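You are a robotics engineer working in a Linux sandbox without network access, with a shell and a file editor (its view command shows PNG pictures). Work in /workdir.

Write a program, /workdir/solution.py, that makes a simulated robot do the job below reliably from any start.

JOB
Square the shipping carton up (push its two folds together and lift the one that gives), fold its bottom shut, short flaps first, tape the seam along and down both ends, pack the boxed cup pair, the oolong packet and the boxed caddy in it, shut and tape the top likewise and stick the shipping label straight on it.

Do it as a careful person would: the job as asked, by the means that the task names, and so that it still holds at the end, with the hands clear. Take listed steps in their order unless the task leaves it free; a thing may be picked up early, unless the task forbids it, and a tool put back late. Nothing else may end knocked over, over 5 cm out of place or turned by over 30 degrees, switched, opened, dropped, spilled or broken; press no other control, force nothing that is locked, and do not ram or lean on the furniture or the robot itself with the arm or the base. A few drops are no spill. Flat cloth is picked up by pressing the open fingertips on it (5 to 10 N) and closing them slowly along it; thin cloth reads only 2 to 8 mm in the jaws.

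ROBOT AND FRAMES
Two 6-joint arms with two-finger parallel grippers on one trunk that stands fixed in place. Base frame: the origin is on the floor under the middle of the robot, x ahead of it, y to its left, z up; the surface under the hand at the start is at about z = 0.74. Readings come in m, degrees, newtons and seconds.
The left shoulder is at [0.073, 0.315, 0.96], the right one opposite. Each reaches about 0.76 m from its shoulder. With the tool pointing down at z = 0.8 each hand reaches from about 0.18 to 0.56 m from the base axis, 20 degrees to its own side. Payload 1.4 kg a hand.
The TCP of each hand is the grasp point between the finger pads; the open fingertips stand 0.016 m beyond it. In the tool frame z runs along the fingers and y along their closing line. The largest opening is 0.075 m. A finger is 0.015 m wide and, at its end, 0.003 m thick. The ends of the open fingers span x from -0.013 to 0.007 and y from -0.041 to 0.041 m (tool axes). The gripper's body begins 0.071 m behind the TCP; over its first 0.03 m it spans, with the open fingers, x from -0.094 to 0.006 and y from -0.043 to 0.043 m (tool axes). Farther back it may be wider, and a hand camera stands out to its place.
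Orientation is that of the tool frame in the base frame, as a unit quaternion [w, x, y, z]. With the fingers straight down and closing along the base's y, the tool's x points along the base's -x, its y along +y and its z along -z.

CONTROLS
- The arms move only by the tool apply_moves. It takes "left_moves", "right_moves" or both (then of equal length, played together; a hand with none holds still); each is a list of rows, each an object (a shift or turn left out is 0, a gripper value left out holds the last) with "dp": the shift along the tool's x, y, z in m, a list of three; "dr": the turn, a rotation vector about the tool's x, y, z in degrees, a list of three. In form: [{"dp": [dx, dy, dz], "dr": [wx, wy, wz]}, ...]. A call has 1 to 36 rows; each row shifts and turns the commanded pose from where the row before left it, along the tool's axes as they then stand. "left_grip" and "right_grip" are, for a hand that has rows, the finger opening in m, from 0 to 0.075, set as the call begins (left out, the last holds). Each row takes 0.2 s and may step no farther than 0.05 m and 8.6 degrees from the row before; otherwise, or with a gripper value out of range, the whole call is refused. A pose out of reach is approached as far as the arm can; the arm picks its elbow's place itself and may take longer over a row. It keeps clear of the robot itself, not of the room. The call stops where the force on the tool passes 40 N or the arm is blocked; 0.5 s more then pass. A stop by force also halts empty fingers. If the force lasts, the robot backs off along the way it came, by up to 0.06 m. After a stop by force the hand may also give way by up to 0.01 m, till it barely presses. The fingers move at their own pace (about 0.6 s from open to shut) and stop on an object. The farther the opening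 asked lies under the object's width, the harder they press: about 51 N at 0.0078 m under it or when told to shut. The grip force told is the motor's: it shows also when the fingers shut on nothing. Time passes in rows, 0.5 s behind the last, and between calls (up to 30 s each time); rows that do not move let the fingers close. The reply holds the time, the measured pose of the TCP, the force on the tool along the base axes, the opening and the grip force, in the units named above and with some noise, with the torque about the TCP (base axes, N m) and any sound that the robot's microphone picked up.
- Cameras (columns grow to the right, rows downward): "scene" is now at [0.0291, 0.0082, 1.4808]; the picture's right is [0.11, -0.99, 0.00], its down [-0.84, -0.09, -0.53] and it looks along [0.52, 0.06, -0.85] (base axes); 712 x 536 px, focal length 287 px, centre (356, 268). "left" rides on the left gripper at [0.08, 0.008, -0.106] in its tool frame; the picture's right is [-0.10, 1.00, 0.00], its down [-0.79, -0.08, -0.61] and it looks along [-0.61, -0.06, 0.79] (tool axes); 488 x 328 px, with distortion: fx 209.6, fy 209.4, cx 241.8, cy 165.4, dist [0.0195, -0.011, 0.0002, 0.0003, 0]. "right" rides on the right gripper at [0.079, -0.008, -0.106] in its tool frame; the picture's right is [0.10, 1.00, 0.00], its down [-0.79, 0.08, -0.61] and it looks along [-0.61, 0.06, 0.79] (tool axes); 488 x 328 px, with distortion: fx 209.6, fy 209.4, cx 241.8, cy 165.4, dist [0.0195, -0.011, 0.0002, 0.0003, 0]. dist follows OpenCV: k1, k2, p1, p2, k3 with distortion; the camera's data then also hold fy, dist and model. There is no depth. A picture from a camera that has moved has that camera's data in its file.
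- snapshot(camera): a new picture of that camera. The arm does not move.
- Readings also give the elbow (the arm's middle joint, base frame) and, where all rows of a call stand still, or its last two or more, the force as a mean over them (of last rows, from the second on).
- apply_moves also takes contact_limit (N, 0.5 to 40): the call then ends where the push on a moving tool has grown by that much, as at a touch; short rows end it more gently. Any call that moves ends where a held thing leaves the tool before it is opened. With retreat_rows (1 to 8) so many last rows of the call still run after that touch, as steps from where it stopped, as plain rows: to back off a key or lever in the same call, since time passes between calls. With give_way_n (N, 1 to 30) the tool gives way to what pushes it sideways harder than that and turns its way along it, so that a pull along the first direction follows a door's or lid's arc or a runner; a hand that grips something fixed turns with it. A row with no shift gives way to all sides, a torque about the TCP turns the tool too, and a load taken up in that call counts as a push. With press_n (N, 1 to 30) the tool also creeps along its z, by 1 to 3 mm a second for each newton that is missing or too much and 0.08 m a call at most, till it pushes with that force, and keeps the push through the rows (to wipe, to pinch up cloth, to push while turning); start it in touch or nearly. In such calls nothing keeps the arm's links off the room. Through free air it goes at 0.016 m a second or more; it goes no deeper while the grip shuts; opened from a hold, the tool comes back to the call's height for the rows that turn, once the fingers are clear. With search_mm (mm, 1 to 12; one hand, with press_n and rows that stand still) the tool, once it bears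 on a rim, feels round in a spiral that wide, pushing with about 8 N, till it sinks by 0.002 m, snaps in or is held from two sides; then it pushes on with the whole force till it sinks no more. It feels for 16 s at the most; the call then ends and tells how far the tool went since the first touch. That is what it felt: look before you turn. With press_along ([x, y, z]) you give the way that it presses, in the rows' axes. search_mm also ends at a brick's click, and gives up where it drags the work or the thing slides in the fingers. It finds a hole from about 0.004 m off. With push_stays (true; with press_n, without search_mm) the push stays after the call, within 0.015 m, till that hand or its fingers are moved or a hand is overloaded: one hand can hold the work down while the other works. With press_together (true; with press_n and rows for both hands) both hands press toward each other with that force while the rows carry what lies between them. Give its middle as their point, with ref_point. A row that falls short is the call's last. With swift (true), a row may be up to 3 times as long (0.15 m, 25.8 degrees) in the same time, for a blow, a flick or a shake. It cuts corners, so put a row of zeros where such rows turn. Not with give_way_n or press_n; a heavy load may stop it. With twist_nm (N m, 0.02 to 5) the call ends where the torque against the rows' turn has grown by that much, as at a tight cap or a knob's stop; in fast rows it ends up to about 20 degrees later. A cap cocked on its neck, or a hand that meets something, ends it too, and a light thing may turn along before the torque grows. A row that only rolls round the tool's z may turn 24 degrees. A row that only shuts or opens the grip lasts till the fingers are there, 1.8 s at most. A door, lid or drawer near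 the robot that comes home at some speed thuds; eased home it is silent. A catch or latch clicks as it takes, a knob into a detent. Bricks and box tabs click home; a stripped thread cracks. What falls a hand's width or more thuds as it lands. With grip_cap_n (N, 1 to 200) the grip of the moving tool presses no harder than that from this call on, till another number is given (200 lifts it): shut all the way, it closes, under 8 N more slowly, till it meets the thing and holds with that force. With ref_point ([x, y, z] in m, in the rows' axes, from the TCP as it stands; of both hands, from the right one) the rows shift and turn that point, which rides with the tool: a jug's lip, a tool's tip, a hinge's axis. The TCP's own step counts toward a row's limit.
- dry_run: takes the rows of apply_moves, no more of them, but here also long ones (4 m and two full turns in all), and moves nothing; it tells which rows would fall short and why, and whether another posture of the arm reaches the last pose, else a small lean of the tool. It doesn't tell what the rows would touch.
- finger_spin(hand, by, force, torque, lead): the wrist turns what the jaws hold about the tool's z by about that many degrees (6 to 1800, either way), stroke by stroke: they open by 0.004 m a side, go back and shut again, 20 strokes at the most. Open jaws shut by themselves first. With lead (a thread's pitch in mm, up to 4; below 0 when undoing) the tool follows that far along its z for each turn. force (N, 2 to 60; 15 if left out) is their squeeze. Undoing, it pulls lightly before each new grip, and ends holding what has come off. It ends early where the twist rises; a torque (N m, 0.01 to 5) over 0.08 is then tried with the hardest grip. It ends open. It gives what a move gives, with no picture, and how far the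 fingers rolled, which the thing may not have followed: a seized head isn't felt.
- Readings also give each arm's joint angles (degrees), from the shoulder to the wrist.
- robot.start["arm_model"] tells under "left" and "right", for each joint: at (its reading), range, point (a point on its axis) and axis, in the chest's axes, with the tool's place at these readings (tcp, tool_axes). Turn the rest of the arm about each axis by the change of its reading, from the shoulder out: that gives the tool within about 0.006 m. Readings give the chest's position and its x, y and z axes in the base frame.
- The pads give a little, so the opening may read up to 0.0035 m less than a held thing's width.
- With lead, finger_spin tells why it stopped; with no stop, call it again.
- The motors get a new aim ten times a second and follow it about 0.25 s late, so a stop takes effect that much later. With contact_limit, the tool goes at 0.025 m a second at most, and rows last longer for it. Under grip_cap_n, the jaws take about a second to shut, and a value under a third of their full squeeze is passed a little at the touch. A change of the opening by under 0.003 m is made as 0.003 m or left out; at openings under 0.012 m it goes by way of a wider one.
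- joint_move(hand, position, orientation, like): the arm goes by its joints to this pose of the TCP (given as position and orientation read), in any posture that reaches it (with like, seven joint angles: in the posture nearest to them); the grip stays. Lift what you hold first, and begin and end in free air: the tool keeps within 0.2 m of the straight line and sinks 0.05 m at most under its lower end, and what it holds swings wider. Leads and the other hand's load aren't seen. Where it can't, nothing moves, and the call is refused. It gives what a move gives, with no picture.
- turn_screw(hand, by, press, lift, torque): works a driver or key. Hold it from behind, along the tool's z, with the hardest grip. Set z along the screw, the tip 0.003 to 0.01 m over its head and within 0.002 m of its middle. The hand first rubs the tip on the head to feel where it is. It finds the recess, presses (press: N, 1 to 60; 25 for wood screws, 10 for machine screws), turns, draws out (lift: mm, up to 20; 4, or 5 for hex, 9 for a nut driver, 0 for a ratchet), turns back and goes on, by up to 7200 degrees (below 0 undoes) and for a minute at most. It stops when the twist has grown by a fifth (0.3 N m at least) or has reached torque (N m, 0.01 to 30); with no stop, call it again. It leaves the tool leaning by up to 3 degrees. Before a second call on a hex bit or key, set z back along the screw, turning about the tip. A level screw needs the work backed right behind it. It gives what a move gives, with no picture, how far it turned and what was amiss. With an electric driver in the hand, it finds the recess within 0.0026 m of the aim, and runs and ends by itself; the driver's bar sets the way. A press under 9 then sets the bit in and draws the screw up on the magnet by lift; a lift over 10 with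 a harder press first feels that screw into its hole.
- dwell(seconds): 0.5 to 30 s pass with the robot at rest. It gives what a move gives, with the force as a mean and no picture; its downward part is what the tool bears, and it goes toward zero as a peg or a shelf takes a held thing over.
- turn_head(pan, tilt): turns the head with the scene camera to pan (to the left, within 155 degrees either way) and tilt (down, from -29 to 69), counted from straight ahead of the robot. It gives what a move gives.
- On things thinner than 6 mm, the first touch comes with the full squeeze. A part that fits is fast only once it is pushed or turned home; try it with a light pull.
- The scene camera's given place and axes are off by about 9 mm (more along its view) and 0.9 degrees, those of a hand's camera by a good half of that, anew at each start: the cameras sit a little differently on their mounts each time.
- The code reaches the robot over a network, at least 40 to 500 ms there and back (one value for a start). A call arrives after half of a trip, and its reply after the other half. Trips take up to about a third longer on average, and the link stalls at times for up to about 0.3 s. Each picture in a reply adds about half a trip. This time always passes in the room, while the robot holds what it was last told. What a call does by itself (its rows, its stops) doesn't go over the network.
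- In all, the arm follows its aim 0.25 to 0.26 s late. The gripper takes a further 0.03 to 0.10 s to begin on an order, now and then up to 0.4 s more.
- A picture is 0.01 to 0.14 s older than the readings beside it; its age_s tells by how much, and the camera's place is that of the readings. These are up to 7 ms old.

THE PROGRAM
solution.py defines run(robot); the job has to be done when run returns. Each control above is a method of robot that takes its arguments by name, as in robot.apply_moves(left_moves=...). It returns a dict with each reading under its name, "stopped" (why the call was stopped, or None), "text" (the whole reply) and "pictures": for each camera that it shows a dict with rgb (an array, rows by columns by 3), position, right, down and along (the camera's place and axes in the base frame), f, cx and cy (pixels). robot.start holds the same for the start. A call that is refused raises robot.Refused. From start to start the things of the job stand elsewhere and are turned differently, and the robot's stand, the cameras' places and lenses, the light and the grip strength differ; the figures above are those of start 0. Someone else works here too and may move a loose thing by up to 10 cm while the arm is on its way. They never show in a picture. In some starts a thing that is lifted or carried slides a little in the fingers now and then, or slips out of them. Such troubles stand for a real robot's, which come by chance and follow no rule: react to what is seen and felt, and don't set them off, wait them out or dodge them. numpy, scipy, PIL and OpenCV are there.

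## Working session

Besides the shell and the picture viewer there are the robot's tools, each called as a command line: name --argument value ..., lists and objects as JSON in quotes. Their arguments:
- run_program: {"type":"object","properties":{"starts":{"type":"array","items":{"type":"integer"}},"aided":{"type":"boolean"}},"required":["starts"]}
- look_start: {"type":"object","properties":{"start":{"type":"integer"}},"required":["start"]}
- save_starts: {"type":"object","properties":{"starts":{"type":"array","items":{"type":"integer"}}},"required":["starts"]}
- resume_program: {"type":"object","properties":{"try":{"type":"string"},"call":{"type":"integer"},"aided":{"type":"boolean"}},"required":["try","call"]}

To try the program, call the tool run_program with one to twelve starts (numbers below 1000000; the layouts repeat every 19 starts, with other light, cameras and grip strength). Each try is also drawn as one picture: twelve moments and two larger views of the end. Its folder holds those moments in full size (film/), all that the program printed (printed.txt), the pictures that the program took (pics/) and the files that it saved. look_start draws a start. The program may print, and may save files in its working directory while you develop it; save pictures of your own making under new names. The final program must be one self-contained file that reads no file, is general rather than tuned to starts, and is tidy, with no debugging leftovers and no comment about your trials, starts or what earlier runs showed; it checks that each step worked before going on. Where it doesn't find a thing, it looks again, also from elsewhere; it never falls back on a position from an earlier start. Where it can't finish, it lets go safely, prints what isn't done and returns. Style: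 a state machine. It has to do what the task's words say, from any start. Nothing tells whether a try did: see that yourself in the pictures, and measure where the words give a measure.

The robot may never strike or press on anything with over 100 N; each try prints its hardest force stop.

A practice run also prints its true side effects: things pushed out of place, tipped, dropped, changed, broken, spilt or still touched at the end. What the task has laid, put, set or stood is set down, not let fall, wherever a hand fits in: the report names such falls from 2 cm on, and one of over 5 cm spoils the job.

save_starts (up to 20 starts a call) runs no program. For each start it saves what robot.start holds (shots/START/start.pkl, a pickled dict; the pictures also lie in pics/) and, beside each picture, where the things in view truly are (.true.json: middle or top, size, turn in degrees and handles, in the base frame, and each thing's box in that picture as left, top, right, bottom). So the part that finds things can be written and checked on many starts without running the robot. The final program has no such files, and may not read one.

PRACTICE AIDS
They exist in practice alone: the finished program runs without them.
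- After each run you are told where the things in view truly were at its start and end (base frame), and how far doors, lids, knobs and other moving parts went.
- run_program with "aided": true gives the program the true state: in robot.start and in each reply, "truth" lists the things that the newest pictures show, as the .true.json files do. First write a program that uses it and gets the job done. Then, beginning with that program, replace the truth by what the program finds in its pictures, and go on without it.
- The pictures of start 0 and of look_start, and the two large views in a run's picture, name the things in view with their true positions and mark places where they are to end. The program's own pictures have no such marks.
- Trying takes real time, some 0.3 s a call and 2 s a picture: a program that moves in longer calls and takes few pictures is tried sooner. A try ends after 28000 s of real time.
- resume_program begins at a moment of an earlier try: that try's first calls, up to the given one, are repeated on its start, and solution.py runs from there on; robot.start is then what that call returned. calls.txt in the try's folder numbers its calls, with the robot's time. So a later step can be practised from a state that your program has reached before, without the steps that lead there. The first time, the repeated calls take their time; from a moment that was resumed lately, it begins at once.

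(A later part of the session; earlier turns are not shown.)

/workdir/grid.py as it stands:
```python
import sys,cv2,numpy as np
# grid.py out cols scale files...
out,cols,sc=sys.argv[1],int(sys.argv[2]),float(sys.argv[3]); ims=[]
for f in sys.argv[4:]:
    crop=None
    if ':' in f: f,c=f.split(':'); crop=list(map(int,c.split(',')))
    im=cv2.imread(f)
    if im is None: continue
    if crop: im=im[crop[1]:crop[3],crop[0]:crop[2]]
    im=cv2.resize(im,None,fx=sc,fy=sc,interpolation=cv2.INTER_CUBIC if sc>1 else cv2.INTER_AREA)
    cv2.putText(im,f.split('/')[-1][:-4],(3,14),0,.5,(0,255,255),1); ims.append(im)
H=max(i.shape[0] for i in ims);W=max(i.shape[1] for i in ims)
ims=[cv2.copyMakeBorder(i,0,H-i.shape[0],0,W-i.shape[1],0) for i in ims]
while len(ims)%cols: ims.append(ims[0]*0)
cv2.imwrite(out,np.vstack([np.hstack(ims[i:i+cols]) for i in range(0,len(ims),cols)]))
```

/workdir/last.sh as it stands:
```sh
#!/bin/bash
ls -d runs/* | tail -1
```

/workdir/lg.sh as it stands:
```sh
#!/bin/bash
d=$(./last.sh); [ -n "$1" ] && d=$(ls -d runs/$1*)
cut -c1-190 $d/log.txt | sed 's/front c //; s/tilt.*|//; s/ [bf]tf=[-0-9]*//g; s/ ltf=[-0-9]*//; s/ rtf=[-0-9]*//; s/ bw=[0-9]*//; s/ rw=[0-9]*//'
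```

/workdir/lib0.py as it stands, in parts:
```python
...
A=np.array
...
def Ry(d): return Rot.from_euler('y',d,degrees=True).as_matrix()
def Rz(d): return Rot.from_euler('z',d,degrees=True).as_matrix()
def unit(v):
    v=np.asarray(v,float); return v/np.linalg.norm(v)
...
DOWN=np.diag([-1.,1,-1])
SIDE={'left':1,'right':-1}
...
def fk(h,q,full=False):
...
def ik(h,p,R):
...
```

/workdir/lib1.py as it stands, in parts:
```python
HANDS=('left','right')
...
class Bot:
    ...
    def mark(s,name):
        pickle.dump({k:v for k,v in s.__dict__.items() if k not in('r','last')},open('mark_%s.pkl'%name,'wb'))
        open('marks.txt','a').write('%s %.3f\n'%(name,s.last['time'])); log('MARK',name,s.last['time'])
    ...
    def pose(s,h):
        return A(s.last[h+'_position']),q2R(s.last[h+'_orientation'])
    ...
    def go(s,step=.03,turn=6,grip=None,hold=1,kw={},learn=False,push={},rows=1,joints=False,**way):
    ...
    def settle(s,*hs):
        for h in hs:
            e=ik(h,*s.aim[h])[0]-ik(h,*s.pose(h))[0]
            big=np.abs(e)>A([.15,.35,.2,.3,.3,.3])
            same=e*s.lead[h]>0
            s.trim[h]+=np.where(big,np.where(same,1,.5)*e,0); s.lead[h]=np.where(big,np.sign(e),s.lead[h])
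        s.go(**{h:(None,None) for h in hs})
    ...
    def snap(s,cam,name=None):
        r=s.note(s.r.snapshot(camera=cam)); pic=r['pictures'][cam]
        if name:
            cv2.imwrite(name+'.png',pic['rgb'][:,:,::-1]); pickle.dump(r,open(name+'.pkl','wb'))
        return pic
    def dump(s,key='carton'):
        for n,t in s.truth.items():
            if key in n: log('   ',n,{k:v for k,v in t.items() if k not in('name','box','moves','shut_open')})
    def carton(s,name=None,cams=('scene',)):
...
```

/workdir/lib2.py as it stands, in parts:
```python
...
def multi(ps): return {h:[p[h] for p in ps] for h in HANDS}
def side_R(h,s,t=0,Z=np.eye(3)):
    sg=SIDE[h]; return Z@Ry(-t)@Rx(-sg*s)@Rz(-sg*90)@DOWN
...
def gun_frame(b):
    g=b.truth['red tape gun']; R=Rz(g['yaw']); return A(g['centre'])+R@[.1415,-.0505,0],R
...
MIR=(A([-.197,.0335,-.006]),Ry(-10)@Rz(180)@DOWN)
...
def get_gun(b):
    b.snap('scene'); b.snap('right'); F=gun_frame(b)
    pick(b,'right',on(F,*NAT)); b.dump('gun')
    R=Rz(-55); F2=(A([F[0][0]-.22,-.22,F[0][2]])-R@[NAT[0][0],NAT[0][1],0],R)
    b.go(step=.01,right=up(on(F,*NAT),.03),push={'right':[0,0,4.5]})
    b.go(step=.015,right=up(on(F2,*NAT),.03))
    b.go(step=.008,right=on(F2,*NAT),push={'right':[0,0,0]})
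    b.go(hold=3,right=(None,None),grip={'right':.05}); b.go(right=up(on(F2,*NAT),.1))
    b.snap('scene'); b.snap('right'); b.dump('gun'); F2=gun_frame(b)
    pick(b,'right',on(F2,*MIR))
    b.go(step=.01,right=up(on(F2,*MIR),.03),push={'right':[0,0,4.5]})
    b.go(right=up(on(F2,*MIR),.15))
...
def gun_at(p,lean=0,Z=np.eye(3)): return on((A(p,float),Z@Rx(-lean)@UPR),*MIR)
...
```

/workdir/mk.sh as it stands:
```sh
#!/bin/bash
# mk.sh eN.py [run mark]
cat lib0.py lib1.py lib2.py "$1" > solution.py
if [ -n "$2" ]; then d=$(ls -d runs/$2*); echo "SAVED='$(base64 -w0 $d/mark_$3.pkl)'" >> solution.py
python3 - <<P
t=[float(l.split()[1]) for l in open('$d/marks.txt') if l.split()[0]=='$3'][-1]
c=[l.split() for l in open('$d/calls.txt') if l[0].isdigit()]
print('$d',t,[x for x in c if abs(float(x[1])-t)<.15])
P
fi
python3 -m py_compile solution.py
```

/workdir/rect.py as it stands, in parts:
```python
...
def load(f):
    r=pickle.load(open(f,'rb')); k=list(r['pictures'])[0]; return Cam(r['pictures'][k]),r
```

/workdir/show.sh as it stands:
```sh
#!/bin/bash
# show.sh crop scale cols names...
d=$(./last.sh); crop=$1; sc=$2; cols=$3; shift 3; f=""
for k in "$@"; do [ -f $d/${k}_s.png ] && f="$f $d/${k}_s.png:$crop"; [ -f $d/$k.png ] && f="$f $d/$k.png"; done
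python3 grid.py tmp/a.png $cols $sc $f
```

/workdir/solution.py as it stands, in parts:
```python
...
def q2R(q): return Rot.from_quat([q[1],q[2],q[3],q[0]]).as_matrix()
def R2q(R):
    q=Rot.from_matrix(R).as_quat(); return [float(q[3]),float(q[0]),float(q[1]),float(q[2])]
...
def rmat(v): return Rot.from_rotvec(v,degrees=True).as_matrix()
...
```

```bash
cd /workdir && cat > cap.py <<'E'
exec(open('lib0.py').read())
TIP=A([-.003,0,.016]);HANDS=('left','right')
def tip(p,R,t=TIP): return (A(p,float)-R@t,R)
exec(open('lib2.py').read())
def seg(a,b,r,n=7): return [(*(a+(b-a)*k/(n-1)),r) for k in range(n)]
def hand_balls(p,R,w=0):
    o=[]
    for x,y,z,r in[(0,w/2,.008,.008),(0,-w/2,.008,.008),(-.012,w/2+.003,-.012,.012),(-.012,-w/2-.003,-.012,.012),(-.01,0,-.04,.022),(-.04,0,-.035,.02),(-.075,0,-.055,.022),(-.02,0,-.085,.043),(-.06,0,-.085,.043),(-.044,0,-.13,.04),(.04,0,-.11,.012),(.08,0,-.106,.02)]:
        o.append((*(p+R@[x,y,z]),r))
    return o
def arm_balls(h,P,w=0):
    q,m=ik(h,*P); p,R,pts=fk(h,q,True)
    return A(seg(pts[0],pts[1],.045)+seg(pts[1],pts[2],.04)+seg(pts[2],pts[3],.04,3)+hand_balls(*P,w)),m
def gun_balls(P,M=None):
    M=M or MIR; Rg=P[1]@M[1].T; pg=P[0]-Rg@M[0]
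    g=[(0,0,z,.012) for z in(-.018,0,.018)]+[(-.03,.01,0,.029)]+[(-.107+.03*math.cos(t),.058+.03*math.sin(t),0,.032) for t in np.arange(6)*1.047]+[(x,.0335,0,.015) for x in(-.18,-.21,-.24,-.27,-.285)]
    return A([(*(pg+Rg@b[:3]),b[3]) for b in g])
def gap(a,b): return (np.linalg.norm(a[:,None,:3]-b[None,:,:3],axis=2)-a[:,None,3]-b[None,:,3]).min()
def tool_R(az,tilt,roll=0):
    """tool pointing toward azimuth az, tilt from straight down; roll 0: camera below"""
    return Rz(az)@Ry(-tilt)@DOWN@Rz(roll)
E
cat > t.py <<'E'
exec(open('cap.py').read())
PATH=((-.135,-.055,0),(-.1145,0,0),(-.03,.0175,10),(.03,.0175,25),(.1,.0175,40),(.1145,0,52),(.1145,-.06,52),(.1145,-.06,27),(.15,.03,27))
for yaw in(40,50,60):
  for x in(.37,.43,.49):
    s=''
    for y in(-.1,-.05,0,.05):
        best=(-9,)
        for az in(-50,-35,-20):
          for tilt in(25,40):
            for roll in(0,):
              g=1;mm=99
              for z in(.903,.8355):
                C=A([x,y,z]);Z=Rz(yaw)
                L,m=arm_balls('left',tip(C+Z@[.052,0,.006],tool_R(az-30,tilt,roll))); mm=min(mm,m)
                for u,zz,l in PATH[2:]:
                    P=gun_at(C+Z@[0,u,zz],l,Z); Rb,m=arm_balls('right',P,.02); mm=min(mm,m)
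                    g=min(g,gap(L[:-12],np.r_[Rb,gun_balls(P)]),gap(L[-12:],np.r_[Rb,gun_balls(P)])+.015)
              if mm>3: best=max(best,(round(g*1000),az-30,tilt,round(mm)))
        s+=' %-20s'%(best,)
    print(yaw,x,s)
E
python3 t.py
```

```text
40 0.37  (4, -80, 40, 26)     (-7, -80, 40, 30)    (-9,)                (-9,)               
40 0.43  (-8, -80, 40, 24)    (-9,)                (-9,)                (-9,)               
40 0.49  (-9,)                (-9,)                (-9,)                (-9,)               
50 0.37  (6, -80, 40, 16)     (6, -80, 40, 24)     (6, -80, 40, 30)     (-9,)               
50 0.43  (6, -80, 40, 16)     (6, -80, 40, 22)     (1, -80, 40, 28)     (-9,)               
50 0.49  (6, -80, 40, 13)     (-1, -65, 40, 22)    (-9,)                (-9,)               
60 0.37  (9, -80, 40, 8)      (9, -80, 40, 16)     (9, -80, 40, 21)     (9, -80, 40, 27)    
60 0.43  (9, -80, 40, 9)      (9, -80, 40, 14)     (9, -80, 40, 20)     (6, -80, 40, 26)    
60 0.49  (9, -80, 40, 9)      (9, -80, 40, 14)     (9, -80, 40, 20)     (2, -65, 40, 27)    
```

```bash
cd /workdir && cat > t.py <<'E'
exec(open('cap.py').read())
PATH=((-.135,-.055,0),(-.1145,0,0),(-.03,.0175,10),(.03,.0175,25),(.1,.0175,40),(.1145,0,52),(.1145,-.06,52),(.1145,-.06,27),(.15,.03,27))
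for yaw,x,y in((55,.37,-.04),(55,.49,-.04),(60,.37,-.03),(60,.43,-.03),(60,.49,-.03),(65,.37,0),(65,.49,0)):
  print(yaw,x,y,'right',round(min(ik('right',*gun_at(A([x,y,z])+Rz(yaw)@[0,u,zz],l,Rz(yaw)))[1] for z in(.903,.8355) for u,zz,l in PATH)))
  for az in(-65,-80,-95):
    s=''
    for tilt in(30,40,50):
              g=np.ones(4);mm=99
              for z in(.903,.8355):
                C=A([x,y,z]);Z=Rz(yaw)
                L,m=arm_balls('left',tip(C+Z@[.052,0,.006],tool_R(az,tilt,0))); mm=min(mm,m)
                for u,zz,l in PATH[2:]:
                    P=gun_at(C+Z@[0,u,zz],l,Z); Rb,m=arm_balls('right',P,.02)
                    g=np.minimum(g,[gap(L[:-12],Rb),gap(L[:-12],gun_balls(P)),gap(L[-12:],Rb),gap(L[-12:],gun_balls(P))])
              s+=' | %d %s m%d'%(tilt,np.round(g*1000).astype(int),mm)
    print('   ',az,s)
E
python3 t.py
```

```text
55 0.37 -0.04 right 21
    -65  | 30 [ 19  11  44 -21] m50 | 40 [ 34  30  51 -11] m60 | 50 [45 36 63 -2] m49
    -80  | 30 [ 32  21  51 -20] m44 | 40 [51 44 62 -7] m57 | 50 [62 60 76  4] m52
    -95  | 30 [ 45  30  51 -20] m34 | 40 [64 53 63 -8] m44 | 50 [75 61 79  6] m43
55 0.49 -0.04 right 19
    -65  | 30 [  6   1  44 -21] m26 | 40 [ 19  16  51 -11] m51 | 50 [27 26 63 -2] m58
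    -80  | 30 [  9   0  51 -20] m9 | 40 [28 21 62 -7] m38 | 50 [42 38 76  4] m47
    -95  | 30 [ 11   1  51 -20] m-10 | 40 [31 17 63 -8] m7 | 50 [47 27 79  6] m25
60 0.37 -0.03 right 18
    -65  | 30 [ 25  14  47 -21] m51 | 40 [ 41  35  55 -10] m57 | 50 [60 46 68  1] m47
    -80  | 30 [ 37  24  51 -20] m44 | 40 [57 48 63 -6] m57 | 50 [76 69 78  5] m51
    -95  | 30 [ 50  33  51 -20] m35 | 40 [71 58 63 -8] m44 | 50 [89 81 79  6] m42
60 0.43 -0.03 right 16
    -65  | 30 [ 24  14  47 -21] m44 | 40 [ 39  35  55 -10] m61 | 50 [53 45 68  1] m60
    -80  | 30 [ 37  24  51 -20] m36 | 40 [55 48 63 -6] m50 | 50 [67 67 78  5] m48
    -95  | 30 [ 46  33  51 -20] m25 | 40 [64 56 63 -8] m34 | 50 [77 65 79  6] m41
60 0.49 -0.03 right 17
    -65  | 30 [ 22  14  47 -21] m34 | 40 [ 34  35  55 -10] m52 | 50 [44 43 68  1] m57
    -80  | 30 [ 26  24  51 -20] m17 | 40 [44 41 63 -6] m39 | 50 [58 56 78  5] m47
    -95  | 30 [ 25  25  51 -20] m-3 | 40 [46 38 63 -8] m14 | 50 [63 48 79  6] m29
65 0.37 0 right 17
    -65  | 30 [ 30  18  49 -21] m51 | 40 [47 40 59 -9] m52 | 50 [68 54 73  4] m42
    -80  | 30 [ 42  27  51 -20] m44 | 40 [62 51 63 -7] m56 | 50 [84 74 79  5] m48
    -95  | 30 [ 54  35  51 -20] m35 | 40 [76 61 63 -9] m42 | 50 [96 87 79  6] m40
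65 0.49 0 right 16
    -65  | 30 [ 28  18  49 -21] m36 | 40 [45 40 59 -9] m53 | 50 [55 52 73  4] m55
    -80  | 30 [ 38  27  51 -20] m26 | 40 [53 51 63 -7] m39 | 50 [68 65 79  5] m45
    -95  | 30 [ 37  35  51 -20] m10 | 40 [56 47 63 -9] m20 | 50 [72 57 79  6] m27
```

```bash
cd /workdir && cat > t.py <<'E'
exec(open('cap.py').read())
for x,y in((.37,-.03),(.43,-.03),(.49,-.03),(.49,-.08)):
  for psi in(60,):
   for tilt,roll in((60,0),(70,0),(45,90),(45,-90),(55,-90)):
    s=''
    for d in(-20,-30,-40,-50):
        m=min(ik('right',*tip(A([x,y,z-.035])+Rz(psi)@[0,-.1035,0],tool_R(90+psi+d,tilt,roll)))[1] for z in(.903,.8355))
        s+=' %4.0f'%m
    s+=' |L'
    for d in(0,-20,-40):
        m=min(ik('left',*tip(A([x,y,z-.035])+Rz(psi)@[0,.1035,0],tool_R(-90+psi+d,tilt,-roll)))[1] for z in(.903,.8355))
        s+=' %4.0f'%m
    s+=' |psi0 R'
    for d in(0,-10,-20):
        m=min(ik('right',*tip(A([x,y,z-.035])+[0,-.1035,0],tool_R(90+d,tilt,roll)))[1] for z in(.903,.8355))
        s+=' %4.0f'%m
    s+=' L'
    for d in(0,10,20):
        m=min(ik('left',*tip(A([x,y,z-.035])+[0,.1035,0],tool_R(-90+d,tilt,-roll)))[1] for z in(.903,.8355))
        s+=' %4.0f'%m
    print(x,y,tilt,roll,s)
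print(tool_R(90,45,90)[:,0],tool_R(90,45,0)[:,0])
E
python3 t.py
```

```text
0.37 -0.03 60 0   -36  -15   10   28 |L   15   11   14 |psi0 R   28   32   27 L   32   35   28
0.37 -0.03 70 0   -47  -39   -3   18 |L    6   -6    3 |psi0 R   18   21   22 L   21   29   23
0.37 -0.03 45 90   -36  -15    8   27 |L   10   17   25 |psi0 R   43   45   41 L   45   48   42
0.37 -0.03 45 -90   -25  -36  -50  -59 |L   27   18   14 |psi0 R  -51  -34  -18 L  -35  -19   -5
0.37 -0.03 55 -90   -18  -28  -43  -61 |L   21   11    8 |psi0 R  -56  -35  -16 L  -35  -17   -2
0.43 -0.03 60 0   -77  -47  -17   19 |L   22   21   26 |psi0 R   28   31   37 L   31   36   43
0.43 -0.03 70 0   -95  -64  -26   15 |L    9    5   17 |psi0 R   18   21   28 L   21   27   37
0.43 -0.03 45 90   -94  -69  -39   -6 |L   19   28   39 |psi0 R   41   45   48 L   45   48   52
0.43 -0.03 45 -90   -26  -35  -48  -61 |L   32   25    6 |psi0 R  -53  -37  -21 L  -39  -24  -10
0.43 -0.03 55 -90   -43  -27  -41  -59 |L   26   18    9 |psi0 R  -57  -37  -19 L  -40  -22   -7
0.49 -0.03 60 0  -136 -106  -70  -27 |L   32   32   39 |psi0 R   28   31   37 L   30   35   42
0.49 -0.03 70 0  -155 -124  -85  -32 |L   15   15   29 |psi0 R   18   21   28 L   20   26   35
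0.49 -0.03 45 90  -153 -128  -98  -66 |L   24   41   53 |psi0 R   30   45   48 L   37   47   51
0.49 -0.03 45 -90   -85  -54  -47  -61 |L   40   23    0 |psi0 R  -54  -38  -23 L  -42  -27  -13
0.49 -0.03 55 -90  -102  -68  -40  -57 |L   33   23    3 |psi0 R  -58  -38  -21 L  -43  -25  -10
0.49 -0.08 60 0  -132 -105  -72  -33 |L   41   40   45 |psi0 R   22   29   33 L   33   39   47
0.49 -0.08 70 0  -151 -123  -89  -44 |L   22   20   30 |psi0 R   13   18   23 L   23   31   41
0.49 -0.08 45 90  -147 -124  -96  -66 |L   19   39   59 |psi0 R   22   39   46 L   41   49   54
0.49 -0.08 45 -90   -82  -53  -39  -53 |L   46   27    6 |psi0 R  -59  -49  -33 L  -34  -19   -6
0.49 -0.08 55 -90  -101  -69  -33  -48 |L   44   27    9 |psi0 R  -54  -51  -32 L  -32  -16   -3
[-1.  0. -0.] [-0.     -0.7071 -0.7071]
```

```bash
cd /workdir && cat >> lib2.py <<'E'
def tool_R(az,tilt,roll=0): return Rz(az)@Ry(-tilt)@DOWN@Rz(roll)
def yaw_of(Z): return math.degrees(math.atan2(Z[1,0],Z[0,0]))
def box_now(b,z):
    b.carton(cams=('scene',)); t=b.truth['shipping carton inside']; yaw=(t['yaw']+220)%180-40
    return A([*t['top'][:2],z]),Rz(yaw)
def forks(C,psi,out=0,lift=0,tilt=62):
    P={}
    for h,sg in SIDE.items():
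        az=-sg*90+(psi-45)*.75+sg*0+(-8 if h=='right' else 0)
        d=Rz(psi)@unit([1,1,0])*sg
        P[h]=(C+Rz(psi)@[sg*.0735,sg*.1035,-.04+lift]+d*(out+.003),tool_R(az,tilt))
    return P
def turn_to(b,z,C2,psi2,F=4):
    C,Z=box_now(b,z); psi=yaw_of(Z); C2=A([*C2,z])
    f=lambda psi,F: {h:Rz(psi)@unit([.0735,.1035,0])*-sg*F for h,sg in SIDE.items()}
    b.quiet=True
    b.go(joints=True,grip={h:.036 for h in HANDS},**multi([forks(C,psi,.06,.1),forks(C,psi,.04)])); b.settle(*HANDS)
    b.quiet=False
    b.go(step=.008,**forks(C,psi)); b.go(rows=3,push=f(psi,F),**forks(C,psi)); b.carton('t0')
    n=int(abs(psi2-psi)/15)+1
    for k in range(1,n+1):
        a=psi+(psi2-psi)*k/n; b.go(step=.012,hold=int(k==n),push=f(a,F),**forks(C+(C2-C)*k/n,a))
    b.carton('t1')
    b.go(rows=2,push=f(0,0),**forks(C2,psi2)); b.go(step=.015,**multi([forks(C2,psi2,.04),forks(C2,psi2,.06,.1)])); b.carton('t2')
def bridge(b,C,Z,u=.055,F=15):
    B=lambda z,s=38: tip(C+Z@[0,u,z],Z@tool_R(-90,s))
    b.go(joints=True,grip={'left':.07},left=B(.075)); b.settle('left')
    b.go(step=.008,left=B(.032),push={'left':[0,0,-3]})
    b.go(step=.006,left=B(.018),grip={'left':.05},push={'left':[0,0,-9]})
    b.go(step=.006,left=B(.006),grip={'left':.035},push={'left':[0,0,-F]}); b.carton('bridge')
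E
cat > e28.py <<'E'
def run(robot):
    b=Bot(robot)
    turn_to(b,.903,(.40,-.03),60); b.mark('a')
    b.quiet=True
    b.go(joints=True,right=([.36,-.25,.95],DOWN))
    get_gun(b)
    b.go(joints=True,right=gun_at([.44,-.25,.90],0,Rz(30)))
    b.quiet=False
    C,Z=box_now(b,.903); bridge(b,C,Z)
    C,Z=box_now(b,.903); b.v['CZ']=C,Z
    b.go(right=gun_at(C+Z@[0,-.14,-.045],5,Z)); b.settle('right'); b.carton('a',('scene','left'))
    b.mark('b')
E
./mk.sh e28.py 034 e; python3 -c "
exec(open('cap.py').read())
print(side_R('left',38,0),tool_R(-90,38))"
```

```text
runs/034_start2 154.1 [['135', '154.1', 's', 'apply_moves'], ['136', '154.2', 's', 'snapshot']]
[[-0.      1.      0.    ]
 [ 0.788   0.     -0.6157]
 [-0.6157 -0.     -0.788 ]] [[-0.      1.      0.    ]
 [ 0.788   0.     -0.6157]
 [-0.6157  0.     -0.788 ]]
```

resume_program --try "034_start2" --call 136 --aided true

```text
start 2: the program crashed; ended at 154 s after 1 calls; force stops 2, the hardest at 40 N; side effects: none; picture: runs/045_start2/film.png
truly, at the start (base frame, m): shipping carton middle [0.451, 0.109, 0.742], turned -90.0 degrees; boxed cup pair middle [0.312, 0.384, 0.759], turned -35.0 degrees; shipping carton inside top [0.408, 0.109, 0.813], turned -90.0 degrees; oolong packet middle [0.453, 0.318, 0.757], turned 132.0 degrees; boxed caddy middle [0.554, 0.417, 0.76], turned -129.0 degrees; shipping label middle [0.628, -0.335, 0.815], turned -90.0 degrees; shipping carton back bottom flap middle [0.366, -0.03, 0.751], turned to 0.0 degrees (shut 90.0, open 0.0); millstone lid middle [0.345, 0.51, 0.752], turned 90.0 degrees; shipping carton back wall middle [0.45, -0.031, 0.751], turned to 178.0 degrees (shut 90.0, open 0.0); shipping carton front bottom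 flap middle [0.367, 0.109, 0.742], turned to 0.0 degrees (shut 90.0, open 0.0); millstone bowl middle [0.475, 0.524, 0.771], turned -30.0 degrees; shipping carton left bottom flap middle [0.371, 0.14, 0.748], turned to 0.0 degrees (shut 90.0, open 0.0); shipping carton left wall middle [0.451, 0.139, 0.748], turned to 2.0 degrees (shut 90.0, open 0.0); infuser basket middle [0.335, 0.6, 0.758], turned 90.0 degrees; shipping carton back top flap middle [0.534, -0.031, 0.751], turned to 0.0 degrees (shut 90.0, open 0.0); shipping carton left top flap middle [0.531, 0.139, 0.748], turned to 0.0 degrees (shut 90.0, open 0.0)
truly, at the end (base frame, m): shipping carton middle [0.413, 0.013, 0.859], turned -105.0 degrees; boxed cup pair middle [0.312, 0.384, 0.759], turned -35.0 degrees; shipping carton inside top [0.482, -0.005, 0.901], turned -105.0 degrees; oolong packet middle [0.453, 0.318, 0.757], turned 132.0 degrees; boxed caddy middle [0.554, 0.417, 0.76], turned -129.0 degrees; shipping label middle [0.628, -0.335, 0.815], turned -90.0 degrees; shipping carton left bottom flap middle [0.502, 0.061, 0.904], turned to 88.5 degrees (shut 90.0, open 0.0); shipping carton front bottom flap middle [0.44, 0.006, 0.929], turned to 52.8 degrees (shut 90.0, open 0.0); shipping carton left wall middle [0.51, 0.096, 0.859], turned to 92.3 degrees (shut 90.0, open 0.0); shipping carton right bottom flap middle [0.464, -0.066, 0.904], turned to 88.6 degrees (shut 90.0, open 0.0); shipping carton right wall middle [0.456, -0.101, 0.859], turned to 92.3 degrees (shut 90.0, open 0.0); shipping carton back bottom flap middle [0.526, -0.012, 0.93], turned to 50.5 degrees (shut 90.0, open 0.0); shipping carton left top flap middle [0.51, 0.095, 0.779], turned to 1.0 degrees (shut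 90.0, open 0.0); shipping carton back wall middle [0.553, -0.019, 0.859], turned to 87.7 degrees (shut 90.0, open 0.0); shipping carton front top flap middle [0.414, 0.013, 0.775], turned to 1.4 degrees (shut 90.0, open 0.0); red tape gun middle [0.422, -0.293, 0.769], turned -2.0 degrees
truly, parts that move: shipping carton back bottom flap turns from 90 (shut) to 0 (open) degrees: 0 at the start, -6.7 to 89.5 on the way, 50.5 at the end; shipping carton back wall turns from 90 (shut) to 0 (open) degrees: 178 at the start, 45 to 178 on the way, 87.7 at the end; shipping carton front bottom flap turns from 90 (shut) to 0 (open) degrees: 0 at the start, -4.5 to 90.3 on the way, 52.8 at the end; shipping carton left bottom flap turns from 90 (shut) to 0 (open) degrees: 0 at the start, 0 to 107.9 on the way, 88.5 at the end; shipping carton left wall turns from 90 (shut) to 0 (open) degrees: 2 at the start, 2 to 135 on the way, 92.3 at the end; shipping carton back top flap turns from 90 (shut) to 0 (open) degrees: 0 at the start, -0.2 to 8.8 on the way, 1.3 at the end; shipping carton left top flap turns from 90 (shut) to 0 (open) degrees: 0 at the start, 0 to 1.1 on the way, 1 at the end; shipping carton front top flap turns from 90 (shut) to 0 (open) degrees: 0 at the start, -7 to 2.9 on the way, 1.4 at the end
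Traceback (most recent call last):
  File "solution.py", line 382, in run
    turn_to(b,.903,(.40,-.03),60); b.mark('a')
    ~~~~~~~^^^^^^^^^^^^^^^^^^^^^^
  File "solution.py", line 366, in turn_to
    b.go(joints=True,grip={h:.036 for h in HANDS},**multi([forks(C,psi,.06,.1),forks(C,psi,.04)])); b.settle(*HANDS)
    ~~~~^^^^^^^^^^^^^^^^^^^^^^^^^^^^^^^^^^^^^^^^^^^^^^^^^^^^^^^^^^^^^^^^^^^^^^^^^^^^^^^^^^^^^^^^^^
  File "solution.py", line 182, in go
    r=s.play(paths,grip,push,hold,**kw)
  File "solution.py", line 135, in play
    if m<-1.5: raise RuntimeError('IK %s %d %s %s %.1f'%(h,k,path[k][0],q,m))
               ^^^^^^^^^^^^^^^^^^^^^^^^^^^^^^^^^^^^^^^^^^^^^^^^^^^^^^^^^^^^^^
RuntimeError: IK right 9 [ 0.5553 -0.178   0.9842] [ -0.0518  65.3209  13.7608  95.8526  30.6555 -66.4899] -7.9
```

```bash
cd /workdir && ./lg.sh | cut -c1-170| tail -50; cat $(./last.sh)/printed.txt | tail -5; ./show.sh 230,130,560,380 1.3 3 t0 t1 t2 bridge a;  tail -3 $(./last.sh)/calls.txt
```

```text
   CARTON None [0.413, 0.013, 0.859] yaw -105.0  bbf=50 fbf=52 lbf=88 lw=92 rbf=88
    r=s.play(paths,grip,push,hold,**kw)
  File "solution.py", line 135, in play
    if m<-1.5: raise RuntimeError('IK %s %d %s %s %.1f'%(h,k,path[k][0],q,m))
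               ^^^^^^^^^^^^^^^^^^^^^^^^^^^^^^^^^^^^^^^^^^^^^^^^^^^^^^^^^^^^^^
RuntimeError: IK right 9 [ 0.5553 -0.178   0.9842] [ -0.0518  65.3209  13.7608  95.8526  30.6555 -66.4899] -7.9
135 154.1 s apply_moves
136 154.2 s snapshot
137 154.3 s snapshotTraceback (most recent call last):
  File "/workdir/grid.py", line 12, in <module>
    H=max(i.shape[0] for i in ims);W=max(i.shape[1] for i in ims)
ValueError: max() iterable argument is empty
```

View /workdir/tmp/a.png

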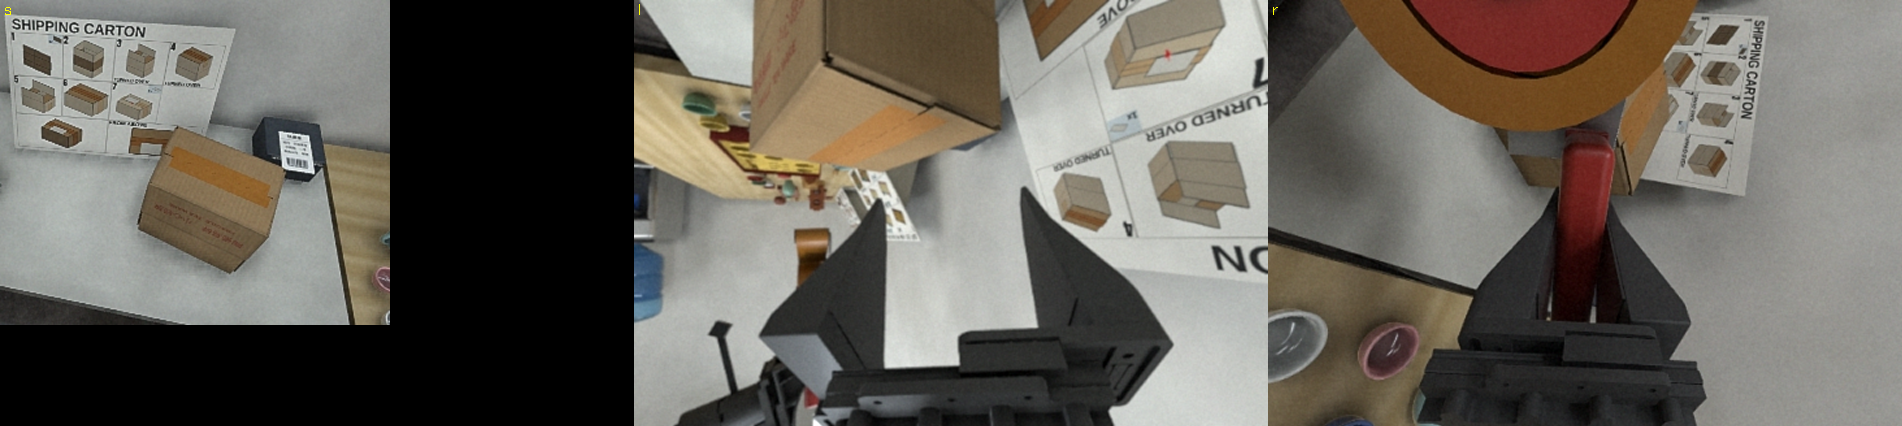

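```bash
cd /workdir && sed -i "s/yaw=(t\['yaw'\]+220)%180-40/yaw=(t['yaw']+130)%180-40/" lib2.py && ./mk.sh e28.py 034 e
```

```text
runs/034_start2 154.1 [['135', '154.1', 's', 'apply_moves'], ['136', '154.2', 's', 'snapshot']]
```

resume_program --try "034_start2" --call 136 --aided true

```text
start 2: the program crashed; ended at 154 s after 1 calls; force stops 0; side effects: none; picture: runs/046_start2/film.png
truly, at the start (base frame, m): shipping carton middle [0.451, 0.109, 0.742], turned -90.0 degrees; boxed cup pair middle [0.312, 0.384, 0.759], turned -35.0 degrees; shipping carton inside top [0.408, 0.109, 0.813], turned -90.0 degrees; oolong packet middle [0.453, 0.318, 0.757], turned 132.0 degrees; boxed caddy middle [0.554, 0.417, 0.76], turned -129.0 degrees; shipping label middle [0.628, -0.335, 0.815], turned -90.0 degrees; shipping carton back bottom flap middle [0.366, -0.03, 0.751], turned to 0.0 degrees (shut 90.0, open 0.0); millstone lid middle [0.345, 0.51, 0.752], turned 90.0 degrees; shipping carton back wall middle [0.45, -0.031, 0.751], turned to 178.0 degrees (shut 90.0, open 0.0); shipping carton front bottom flap middle [0.367, 0.109, 0.742], turned to 0.0 degrees (shut 90.0, open 0.0); millstone bowl middle [0.475, 0.524, 0.771], turned -30.0 degrees; shipping carton left bottom flap middle [0.371, 0.14, 0.748], turned to 0.0 degrees (shut 90.0, open 0.0); shipping carton left wall middle [0.451, 0.139, 0.748], turned to 2.0 degrees (shut 90.0, open 0.0); infuser basket middle [0.335, 0.6, 0.758], turned 90.0 degrees; shipping carton back top flap middle [0.534, -0.031, 0.751], turned to 0.0 degrees (shut 90.0, open 0.0); shipping carton left top flap middle [0.531, 0.139, 0.748], turned to 0.0 degrees (shut 90.0, open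 0.0)
truly, at the end (base frame, m): shipping carton middle [0.413, 0.013, 0.859], turned -105.0 degrees; boxed cup pair middle [0.312, 0.384, 0.759], turned -35.0 degrees; shipping carton inside top [0.482, -0.005, 0.901], turned -105.0 degrees; oolong packet middle [0.453, 0.318, 0.757], turned 132.0 degrees; boxed caddy middle [0.554, 0.417, 0.76], turned -129.0 degrees; shipping label middle [0.628, -0.335, 0.815], turned -90.0 degrees; shipping carton left bottom flap middle [0.502, 0.061, 0.904], turned to 88.5 degrees (shut 90.0, open 0.0); shipping carton front bottom flap middle [0.44, 0.006, 0.929], turned to 52.8 degrees (shut 90.0, open 0.0); shipping carton left wall middle [0.51, 0.096, 0.859], turned to 92.3 degrees (shut 90.0, open 0.0); shipping carton right bottom flap middle [0.464, -0.066, 0.904], turned to 88.6 degrees (shut 90.0, open 0.0); shipping carton right wall middle [0.456, -0.101, 0.859], turned to 92.3 degrees (shut 90.0, open 0.0); shipping carton back bottom flap middle [0.526, -0.012, 0.93], turned to 50.5 degrees (shut 90.0, open 0.0); shipping carton left top flap middle [0.51, 0.095, 0.779], turned to 1.0 degrees (shut 90.0, open 0.0); shipping carton back wall middle [0.553, -0.019, 0.859], turned to 87.7 degrees (shut 90.0, open 0.0); shipping carton front top flap middle [0.414, 0.013, 0.775], turned to 1.4 degrees (shut 90.0, open 0.0); red tape gun middle [0.422, -0.293, 0.769], turned -2.0 degrees
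truly, parts that move: shipping carton back bottom flap turns from 90 (shut) to 0 (open) degrees: 0 at the start, 0 to 50.5 on the way, 50.5 at the end; shipping carton back wall turns from 90 (shut) to 0 (open) degrees: 178 at the start, 87.7 to 178 on the way, 87.7 at the end; shipping carton front bottom flap turns from 90 (shut) to 0 (open) degrees: 0 at the start, 0 to 52.8 on the way, 52.8 at the end; shipping carton left bottom flap turns from 90 (shut) to 0 (open) degrees: 0 at the start, 0 to 88.5 on the way, 88.5 at the end; shipping carton left wall turns from 90 (shut) to 0 (open) degrees: 2 at the start, 2 to 92.3 on the way, 92.3 at the end; shipping carton back top flap turns from 90 (shut) to 0 (open) degrees: 0 at the start, 0 to 0 on the way, 0 at the end; shipping carton left top flap turns from 90 (shut) to 0 (open) degrees: 0 at the start, 0 to 1 on the way, 1 at the end; shipping carton right bottom flap turns from 90 (shut) to 0 (open) degrees: 88.6 at the start, 88.6 to 88.6 on the way, 88.6 at the end
Traceback (most recent call last):
  File "solution.py", line 382, in run
    turn_to(b,.903,(.40,-.03),60); b.mark('a')
    ~~~~~~~^^^^^^^^^^^^^^^^^^^^^^
  File "solution.py", line 366, in turn_to
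    b.go(joints=True,grip={h:.036 for h in HANDS},**multi([forks(C,psi,.06,.1),forks(C,psi,.04)])); b.settle(*HANDS)
    ~~~~^^^^^^^^^^^^^^^^^^^^^^^^^^^^^^^^^^^^^^^^^^^^^^^^^^^^^^^^^^^^^^^^^^^^^^^^^^^^^^^^^^^^^^^^^^
  File "solution.py", line 182, in go
    r=s.play(paths,grip,push,hold,**kw)
  File "solution.py", line 135, in play
    if m<-1.5: raise RuntimeError('IK %s %d %s %s %.1f'%(h,k,path[k][0],q,m))
               ^^^^^^^^^^^^^^^^^^^^^^^^^^^^^^^^^^^^^^^^^^^^^^^^^^^^^^^^^^^^^^
RuntimeError: IK left 8 [0.4959 0.1223 0.9909] [ 15.0109  59.3172  13.7608 100.2191  58.3099 -49.8849] -12.2
```

```bash
cd /workdir && rm -f tmp/a.png; ./lg.sh | cut -c1-170| tail -50; ./show.sh 230,130,560,380 1.3 3 t0 t1 t2 bridge a;  tail -3 $(./last.sh)/calls.txt
```

```text
   CARTON None [0.413, 0.013, 0.859] yaw -105.0  bbf=50 fbf=52 lbf=88 lw=92 rbf=88
135 154.1 s apply_moves
136 154.2 s snapshot
137 154.3 s snapshotTraceback (most recent call last):
  File "/workdir/grid.py", line 12, in <module>
    H=max(i.shape[0] for i in ims);W=max(i.shape[1] for i in ims)
ValueError: max() iterable argument is empty
```

View /workdir/tmp/a.png

```text
The path /workdir/tmp/a.png does not exist. Please provide a valid path.
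```

```bash
cd /workdir && cat > mock.py <<'E'
# kinematic dry run of solution.py:  python3 mock.py truth.pkl
import sys,pickle,os,numpy as np
os.chdir('/workdir/tmp'); g={'MOCK':True}; exec(open('/workdir/solution.py').read(),g); globals().update({k:g[k] for k in('A','rmat','R2q','q2R','ik')})
src=pickle.load(open('/workdir/'+sys.argv[1],'rb'))
class Robot:
    class Refused(Exception): pass
    def __init__(s):
        s.truth=list(src['truth'].values()) if isinstance(src['truth'],dict) else src['truth']; s.t=0; s.w={'left':0,'right':0}; s.n=0
        s.P=dict(src['cmd']) if 'cmd' in src else {h:(A(src[h+'_position']),q2R(src[h+'_orientation'])) for h in s.w}
        s.start=s.read()
    def read(s):
        r={'text':'','stopped':None,'time':s.t,'truth':s.truth}; s.n+=1
        for h,(p,R) in s.P.items(): r.update({h+'_position':p,h+'_orientation':R2q(R),h+'_ft_force':[0,0,0],h+'_width':s.w[h],h+'_joint angles':np.insert(ik(h,p,R)[0],2,0)})
        return r
    def apply_moves(s,**k):
        for h in s.w:
            for r in k.get(h+'_moves',[]):
                p,R=s.P[h]; s.P[h]=(p+R@r['dp'],R@rmat(r['dr'])); s.t+=.1
            s.w[h]=k.get(h+'_grip',s.w[h])
        return s.read()
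    def dwell(s,seconds): return s.read()
    def turn_head(s,**k): return s.read()
    def snapshot(s,camera): return {'text':'','stopped':None,'truth':s.truth,'pictures':{camera:{'rgb':np.zeros((4,4,3),np.uint8)}}}
r=Robot(); g['run'](r); print('mock ok',r.n,'calls',round(r.t),'s')
E
python3 - <<'E'
s=open('lib2.py').read()
s=s.replace("""        az=-sg*90+(psi-45)*.75+sg*0+(-8 if h=='right' else 0)
""","""        az=max(-104,-126+psi) if h=='left' else min(98,52+psi*.85)
""").replace("def forks(C,psi,out=0,lift=0,tilt=62)","def forks(C,psi,out=0,lift=0,tilt=66)")
s=s.replace("""b.go(step=.015,**multi([forks(C2,psi2,.04),forks(C2,psi2,.06,.1)])); b.carton('t2')""","""b.go(step=.015,**multi([forks(C2,psi2,.035),forks(C2,psi2,.035,.09)])); b.carton('t2')
    if 'MOCK' in globals(): b.truth['shipping carton inside'].update(top=[*C2],yaw=psi2-90)""")
s=s.replace("multi([forks(C,psi,.06,.1),forks(C,psi,.04)])","multi([forks(C,psi,.035,.09),forks(C,psi,.035)])")
open('lib2.py','w').write(s)
E
./mk.sh e28.py 034 e; python3 mock.py runs/034_start2/mark_e.pkl 2>&1 | tail -3
```

```text
runs/034_start2 154.1 [['135', '154.1', 's', 'apply_moves'], ['136', '154.2', 's', 'snapshot']]
  File "<string>", line 182, in go
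  File "<string>", line 135, in play
RuntimeError: IK left 9 [0.5262 0.1108 0.9768] [ 11.0858  63.5241  13.7608  94.8404  43.057  -58.0832] -6.8
```

```bash
cd /workdir && python3 - <<'E'
s=open('lib2.py').read()
a=s.index('def forks'); e=s.index('def bridge',a)
s=s[:a]+'''def forks(C,psi,dg,out=0,lift=0,tilt=66):
    P={}
    for h,sg in SIDE.items():
        inward=psi+90-45*dg
        az=max(-102,inward-180+9*dg) if h=='left' else min(98,inward+7*dg)
        P[h]=(C+Rz(psi)@[sg*dg*.0735,sg*.1035,-.04+lift]+Rz(psi)@unit([dg,1,0])*sg*(out+.003),tool_R(az,tilt))
    return P
def turn_to(b,z,C2,psi2,dg=1,F=4):
    C,Z=box_now(b,z); psi=yaw_of(Z); C2=A([*C2,z])
    f=lambda psi,F: {h:Rz(psi)@unit([dg*.0735,.1035,0])*-sg*F for h,sg in SIDE.items()}
    b.quiet=True
    b.go(joints=True,grip={h:.036 for h in HANDS},**multi([forks(C,psi,dg,.03,.06),forks(C,psi,dg,.03)])); b.settle(*HANDS)
    b.go(step=.008,**forks(C,psi,dg)); b.quiet=False; b.go(rows=3,push=f(psi,F),**forks(C,psi,dg)); b.carton('t0')
    n=int(abs(psi2-psi)/15)+1
    for k in range(1,n+1):
        a=psi+(psi2-psi)*k/n; b.go(step=.012,hold=int(k==n),push=f(a,F),**forks(C+(C2-C)*k/n,a,dg))
    b.carton('t1'); b.quiet=True
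    b.go(rows=2,push=f(0,0),**forks(C2,psi2,dg)); b.go(step=.015,**multi([forks(C2,psi2,dg,.03),forks(C2,psi2,dg,.03,.12)])); b.carton('t2')
    if 'MOCK' in globals(): b.truth['shipping carton inside'].update(top=[*C2],yaw=psi2-90)
'''+s[e:]
open('lib2.py','w').write(s)
E
sed -i "s/    turn_to(b,.903,(.40,-.03),60); b.mark('a')/    turn_to(b,.903,(.40,-.0),0,-1); b.mark('z'); turn_to(b,.903,(.40,-.03),60); b.mark('a')/" e28.py
./mk.sh e28.py 034 e; python3 mock.py runs/034_start2/mark_e.pkl 2>&1 | tail -3
```

```text
runs/034_start2 154.1 [['135', '154.1', 's', 'apply_moves'], ['136', '154.2', 's', 'snapshot']]
  File "<string>", line 182, in go
  File "<string>", line 135, in play
RuntimeError: IK right 13 [ 0.5382 -0.159   0.934 ] [  1.1695  61.2392  35.4677  90.361   25.4669 -92.5795] -2.4
```

```bash
cd /workdir && python3 - <<'E'
s=open('lib2.py').read()
s=s.replace("""        P[h]=(C+Rz(psi)@[sg*dg*.0735,sg*.1035,-.04+lift]+Rz(psi)@unit([dg,1,0])*sg*(out+.003),tool_R(az,tilt))
""","""        p=C+Rz(psi)@[sg*dg*.0735,sg*.1035,-.04+lift]+Rz(psi)@unit([dg,1,0])*sg*(out+.003)
        for k in range(30):
            P[h]=(p,tool_R(az+sg*k,tilt+.2*k))
            if ik(h,*P[h])[1]>5: break
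""")
open('lib2.py','w').write(s)
E
./mk.sh e28.py 034 e; python3 mock.py runs/034_start2/mark_e.pkl 2>&1 | tail -3
```

```text
runs/034_start2 154.1 [['135', '154.1', 's', 'apply_moves'], ['136', '154.2', 's', 'snapshot']]
  File "<string>", line 182, in go
  File "<string>", line 135, in play
RuntimeError: IK left 3 [0.3074 0.1226 0.863 ] [ 40.0091  -1.2315 176.7209 -65.9037  98.7651   2.8537] -1.7
```

```bash
cd /workdir && python3 - <<'E'
s=open('lib2.py').read()
s=s.replace("""        for k in range(30):
            P[h]=(p,tool_R(az+sg*k,tilt+.2*k))
            if ik(h,*P[h])[1]>5: break
""","""        P[h]=easy(h,lambda a,t:(p,tool_R(az+a,tilt+t)),(3,1.5))
""")
s+='''def easy(h,pose,unit_,n=8,need=6):
    """the pose nearest to pose(0,0) that the arm reaches well"""
    best=None
    for i,j in sorted(((i,j) for i in range(-n,n+1) for j in range(-n,n+1)),key=lambda k:k[0]**2+k[1]**2):
        P=pose(i*unit_[0],j*unit_[1]); m=ik(h,*P)[1]
        if m>=need: return P
        if best is None or m>best[0]: best=m,P
    return best[1]
'''
open('lib2.py','w').write(s)
E
./mk.sh e28.py 034 e; python3 mock.py runs/034_start2/mark_e.pkl 2>&1 | tail -3
```

```text
runs/034_start2 154.1 [['135', '154.1', 's', 'apply_moves'], ['136', '154.2', 's', 'snapshot']]
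  File "<string>", line 260, in get_gun
  File "<string>", line 251, in gun_frame
KeyError: 'red tape gun'
```

```bash
cd /workdir && python3 - <<'E'
s=open('mock.py').read()
s=s.replace("        s.start=s.read()","""        if not any('gun' in t['name'] for t in s.truth): s.truth.append({'name':'red tape gun','centre':[0.422,-0.292,0.769],'yaw':-2.,'tilt':0,'handles':[[0.328,-0.306,0.769]]})
        s.start=s.read()""")
open('mock.py','w').write(s)
s=open('lib2.py').read()
s=s.replace("    b.snap('scene'); b.snap('right'); b.dump('gun'); F2=gun_frame(b)\n","    b.snap('scene'); b.snap('right'); b.dump('gun'); F2=F2 if 'MOCK' in globals() else gun_frame(b)\n")
open('lib2.py','w').write(s)
E
./mk.sh e28.py 034 e; python3 mock.py runs/034_start2/mark_e.pkl 2>&1 | tail -3
```

```text
runs/034_start2 154.1 [['135', '154.1', 's', 'apply_moves'], ['136', '154.2', 's', 'snapshot']]
mock ok 48 calls 63 s
```

resume_program --try "034_start2" --call 136 --aided true

```text
start 2: the program ran to its end; ended at 247 s after 63 calls; force stops 0; side effects: pc carton back bottom is still touched; pc carton front bottom is still touched; pc gun is still touched; picture: runs/047_start2/film.png
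truly, at the start (base frame, m): shipping carton middle [0.451, 0.109, 0.742], turned -90.0 degrees; boxed cup pair middle [0.312, 0.384, 0.759], turned -35.0 degrees; shipping carton inside top [0.408, 0.109, 0.813], turned -90.0 degrees; oolong packet middle [0.453, 0.318, 0.757], turned 132.0 degrees; boxed caddy middle [0.554, 0.417, 0.76], turned -129.0 degrees; shipping label middle [0.628, -0.335, 0.815], turned -90.0 degrees; shipping carton back bottom flap middle [0.366, -0.03, 0.751], turned to 0.0 degrees (shut 90.0, open 0.0); millstone lid middle [0.345, 0.51, 0.752], turned 90.0 degrees; shipping carton back wall middle [0.45, -0.031, 0.751], turned to 178.0 degrees (shut 90.0, open 0.0); shipping carton front bottom flap middle [0.367, 0.109, 0.742], turned to 0.0 degrees (shut 90.0, open 0.0); millstone bowl middle [0.475, 0.524, 0.771], turned -30.0 degrees; shipping carton left bottom flap middle [0.371, 0.14, 0.748], turned to 0.0 degrees (shut 90.0, open 0.0); shipping carton left wall middle [0.451, 0.139, 0.748], turned to 2.0 degrees (shut 90.0, open 0.0); infuser basket middle [0.335, 0.6, 0.758], turned 90.0 degrees; shipping carton back top flap middle [0.534, -0.031, 0.751], turned to 0.0 degrees (shut 90.0, open 0.0); shipping carton left top flap middle [0.531, 0.139, 0.748], turned to 0.0 degrees (shut 90.0, open 0.0)
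truly, at the end (base frame, m): shipping carton middle [0.368, -0.083, 0.859], turned -32.0 degrees; boxed cup pair middle [0.312, 0.384, 0.759], turned -35.0 degrees; shipping carton inside top [0.406, -0.022, 0.901], turned -32.0 degrees; boxed caddy middle [0.554, 0.417, 0.76], turned -129.0 degrees; shipping label middle [0.628, -0.335, 0.815], turned -90.0 degrees; shipping carton left bottom flap middle [0.352, 0.01, 0.903], turned to 90.0 degrees (shut 90.0, open 0.0); shipping carton left wall middle [0.322, 0.03, 0.859], turned to 87.3 degrees (shut 90.0, open 0.0); shipping carton front bottom flap middle [0.387, -0.053, 0.907], turned to 90.3 degrees (shut 90.0, open 0.0); shipping carton back bottom flap middle [0.431, 0.005, 0.908], turned to 88.7 degrees (shut 90.0, open 0.0); red tape gun middle [0.557, -0.11, 0.999], turned 0.0 degrees; shipping carton back wall middle [0.45, 0.035, 0.859], turned to 92.7 degrees (shut 90.0, open 0.0); shipping carton right bottom flap middle [0.466, -0.058, 0.903], turned to 90.0 degrees (shut 90.0, open 0.0); shipping carton left top flap middle [0.323, 0.03, 0.779], turned to 1.0 degrees (shut 90.0, open 0.0); shipping carton front top flap middle [0.368, -0.083, 0.775], turned to 0.7 degrees (shut 90.0, open 0.0); carton leaflet middle [0.656, 0.065, 0.886], turned -84.0 degrees; label feeder middle [0.661, -0.335, 0.777], turned -90.0 degrees
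truly, parts that move: shipping carton back bottom flap turns from 90 (shut) to 0 (open) degrees: 0 at the start, 0 to 88.7 on the way, 88.7 at the end; shipping carton back wall turns from 90 (shut) to 0 (open) degrees: 178 at the start, 87.4 to 178 on the way, 92.7 at the end; shipping carton front bottom flap turns from 90 (shut) to 0 (open) degrees: 0 at the start, 0 to 90.3 on the way, 90.3 at the end; shipping carton left bottom flap turns from 90 (shut) to 0 (open) degrees: 0 at the start, 0 to 90 on the way, 90 at the end; shipping carton left wall turns from 90 (shut) to 0 (open) degrees: 2 at the start, 2 to 92.6 on the way, 87.3 at the end; shipping carton back top flap turns from 90 (shut) to 0 (open) degrees: 0 at the start, 0 to 2.4 on the way, 2.4 at the end; shipping carton left top flap turns from 90 (shut) to 0 (open) degrees: 0 at the start, 0 to 1 on the way, 1 at the end; shipping carton right bottom flap turns from 90 (shut) to 0 (open) degrees: 88.6 at the start, 86.8 to 90 on the way, 90 at the end
```

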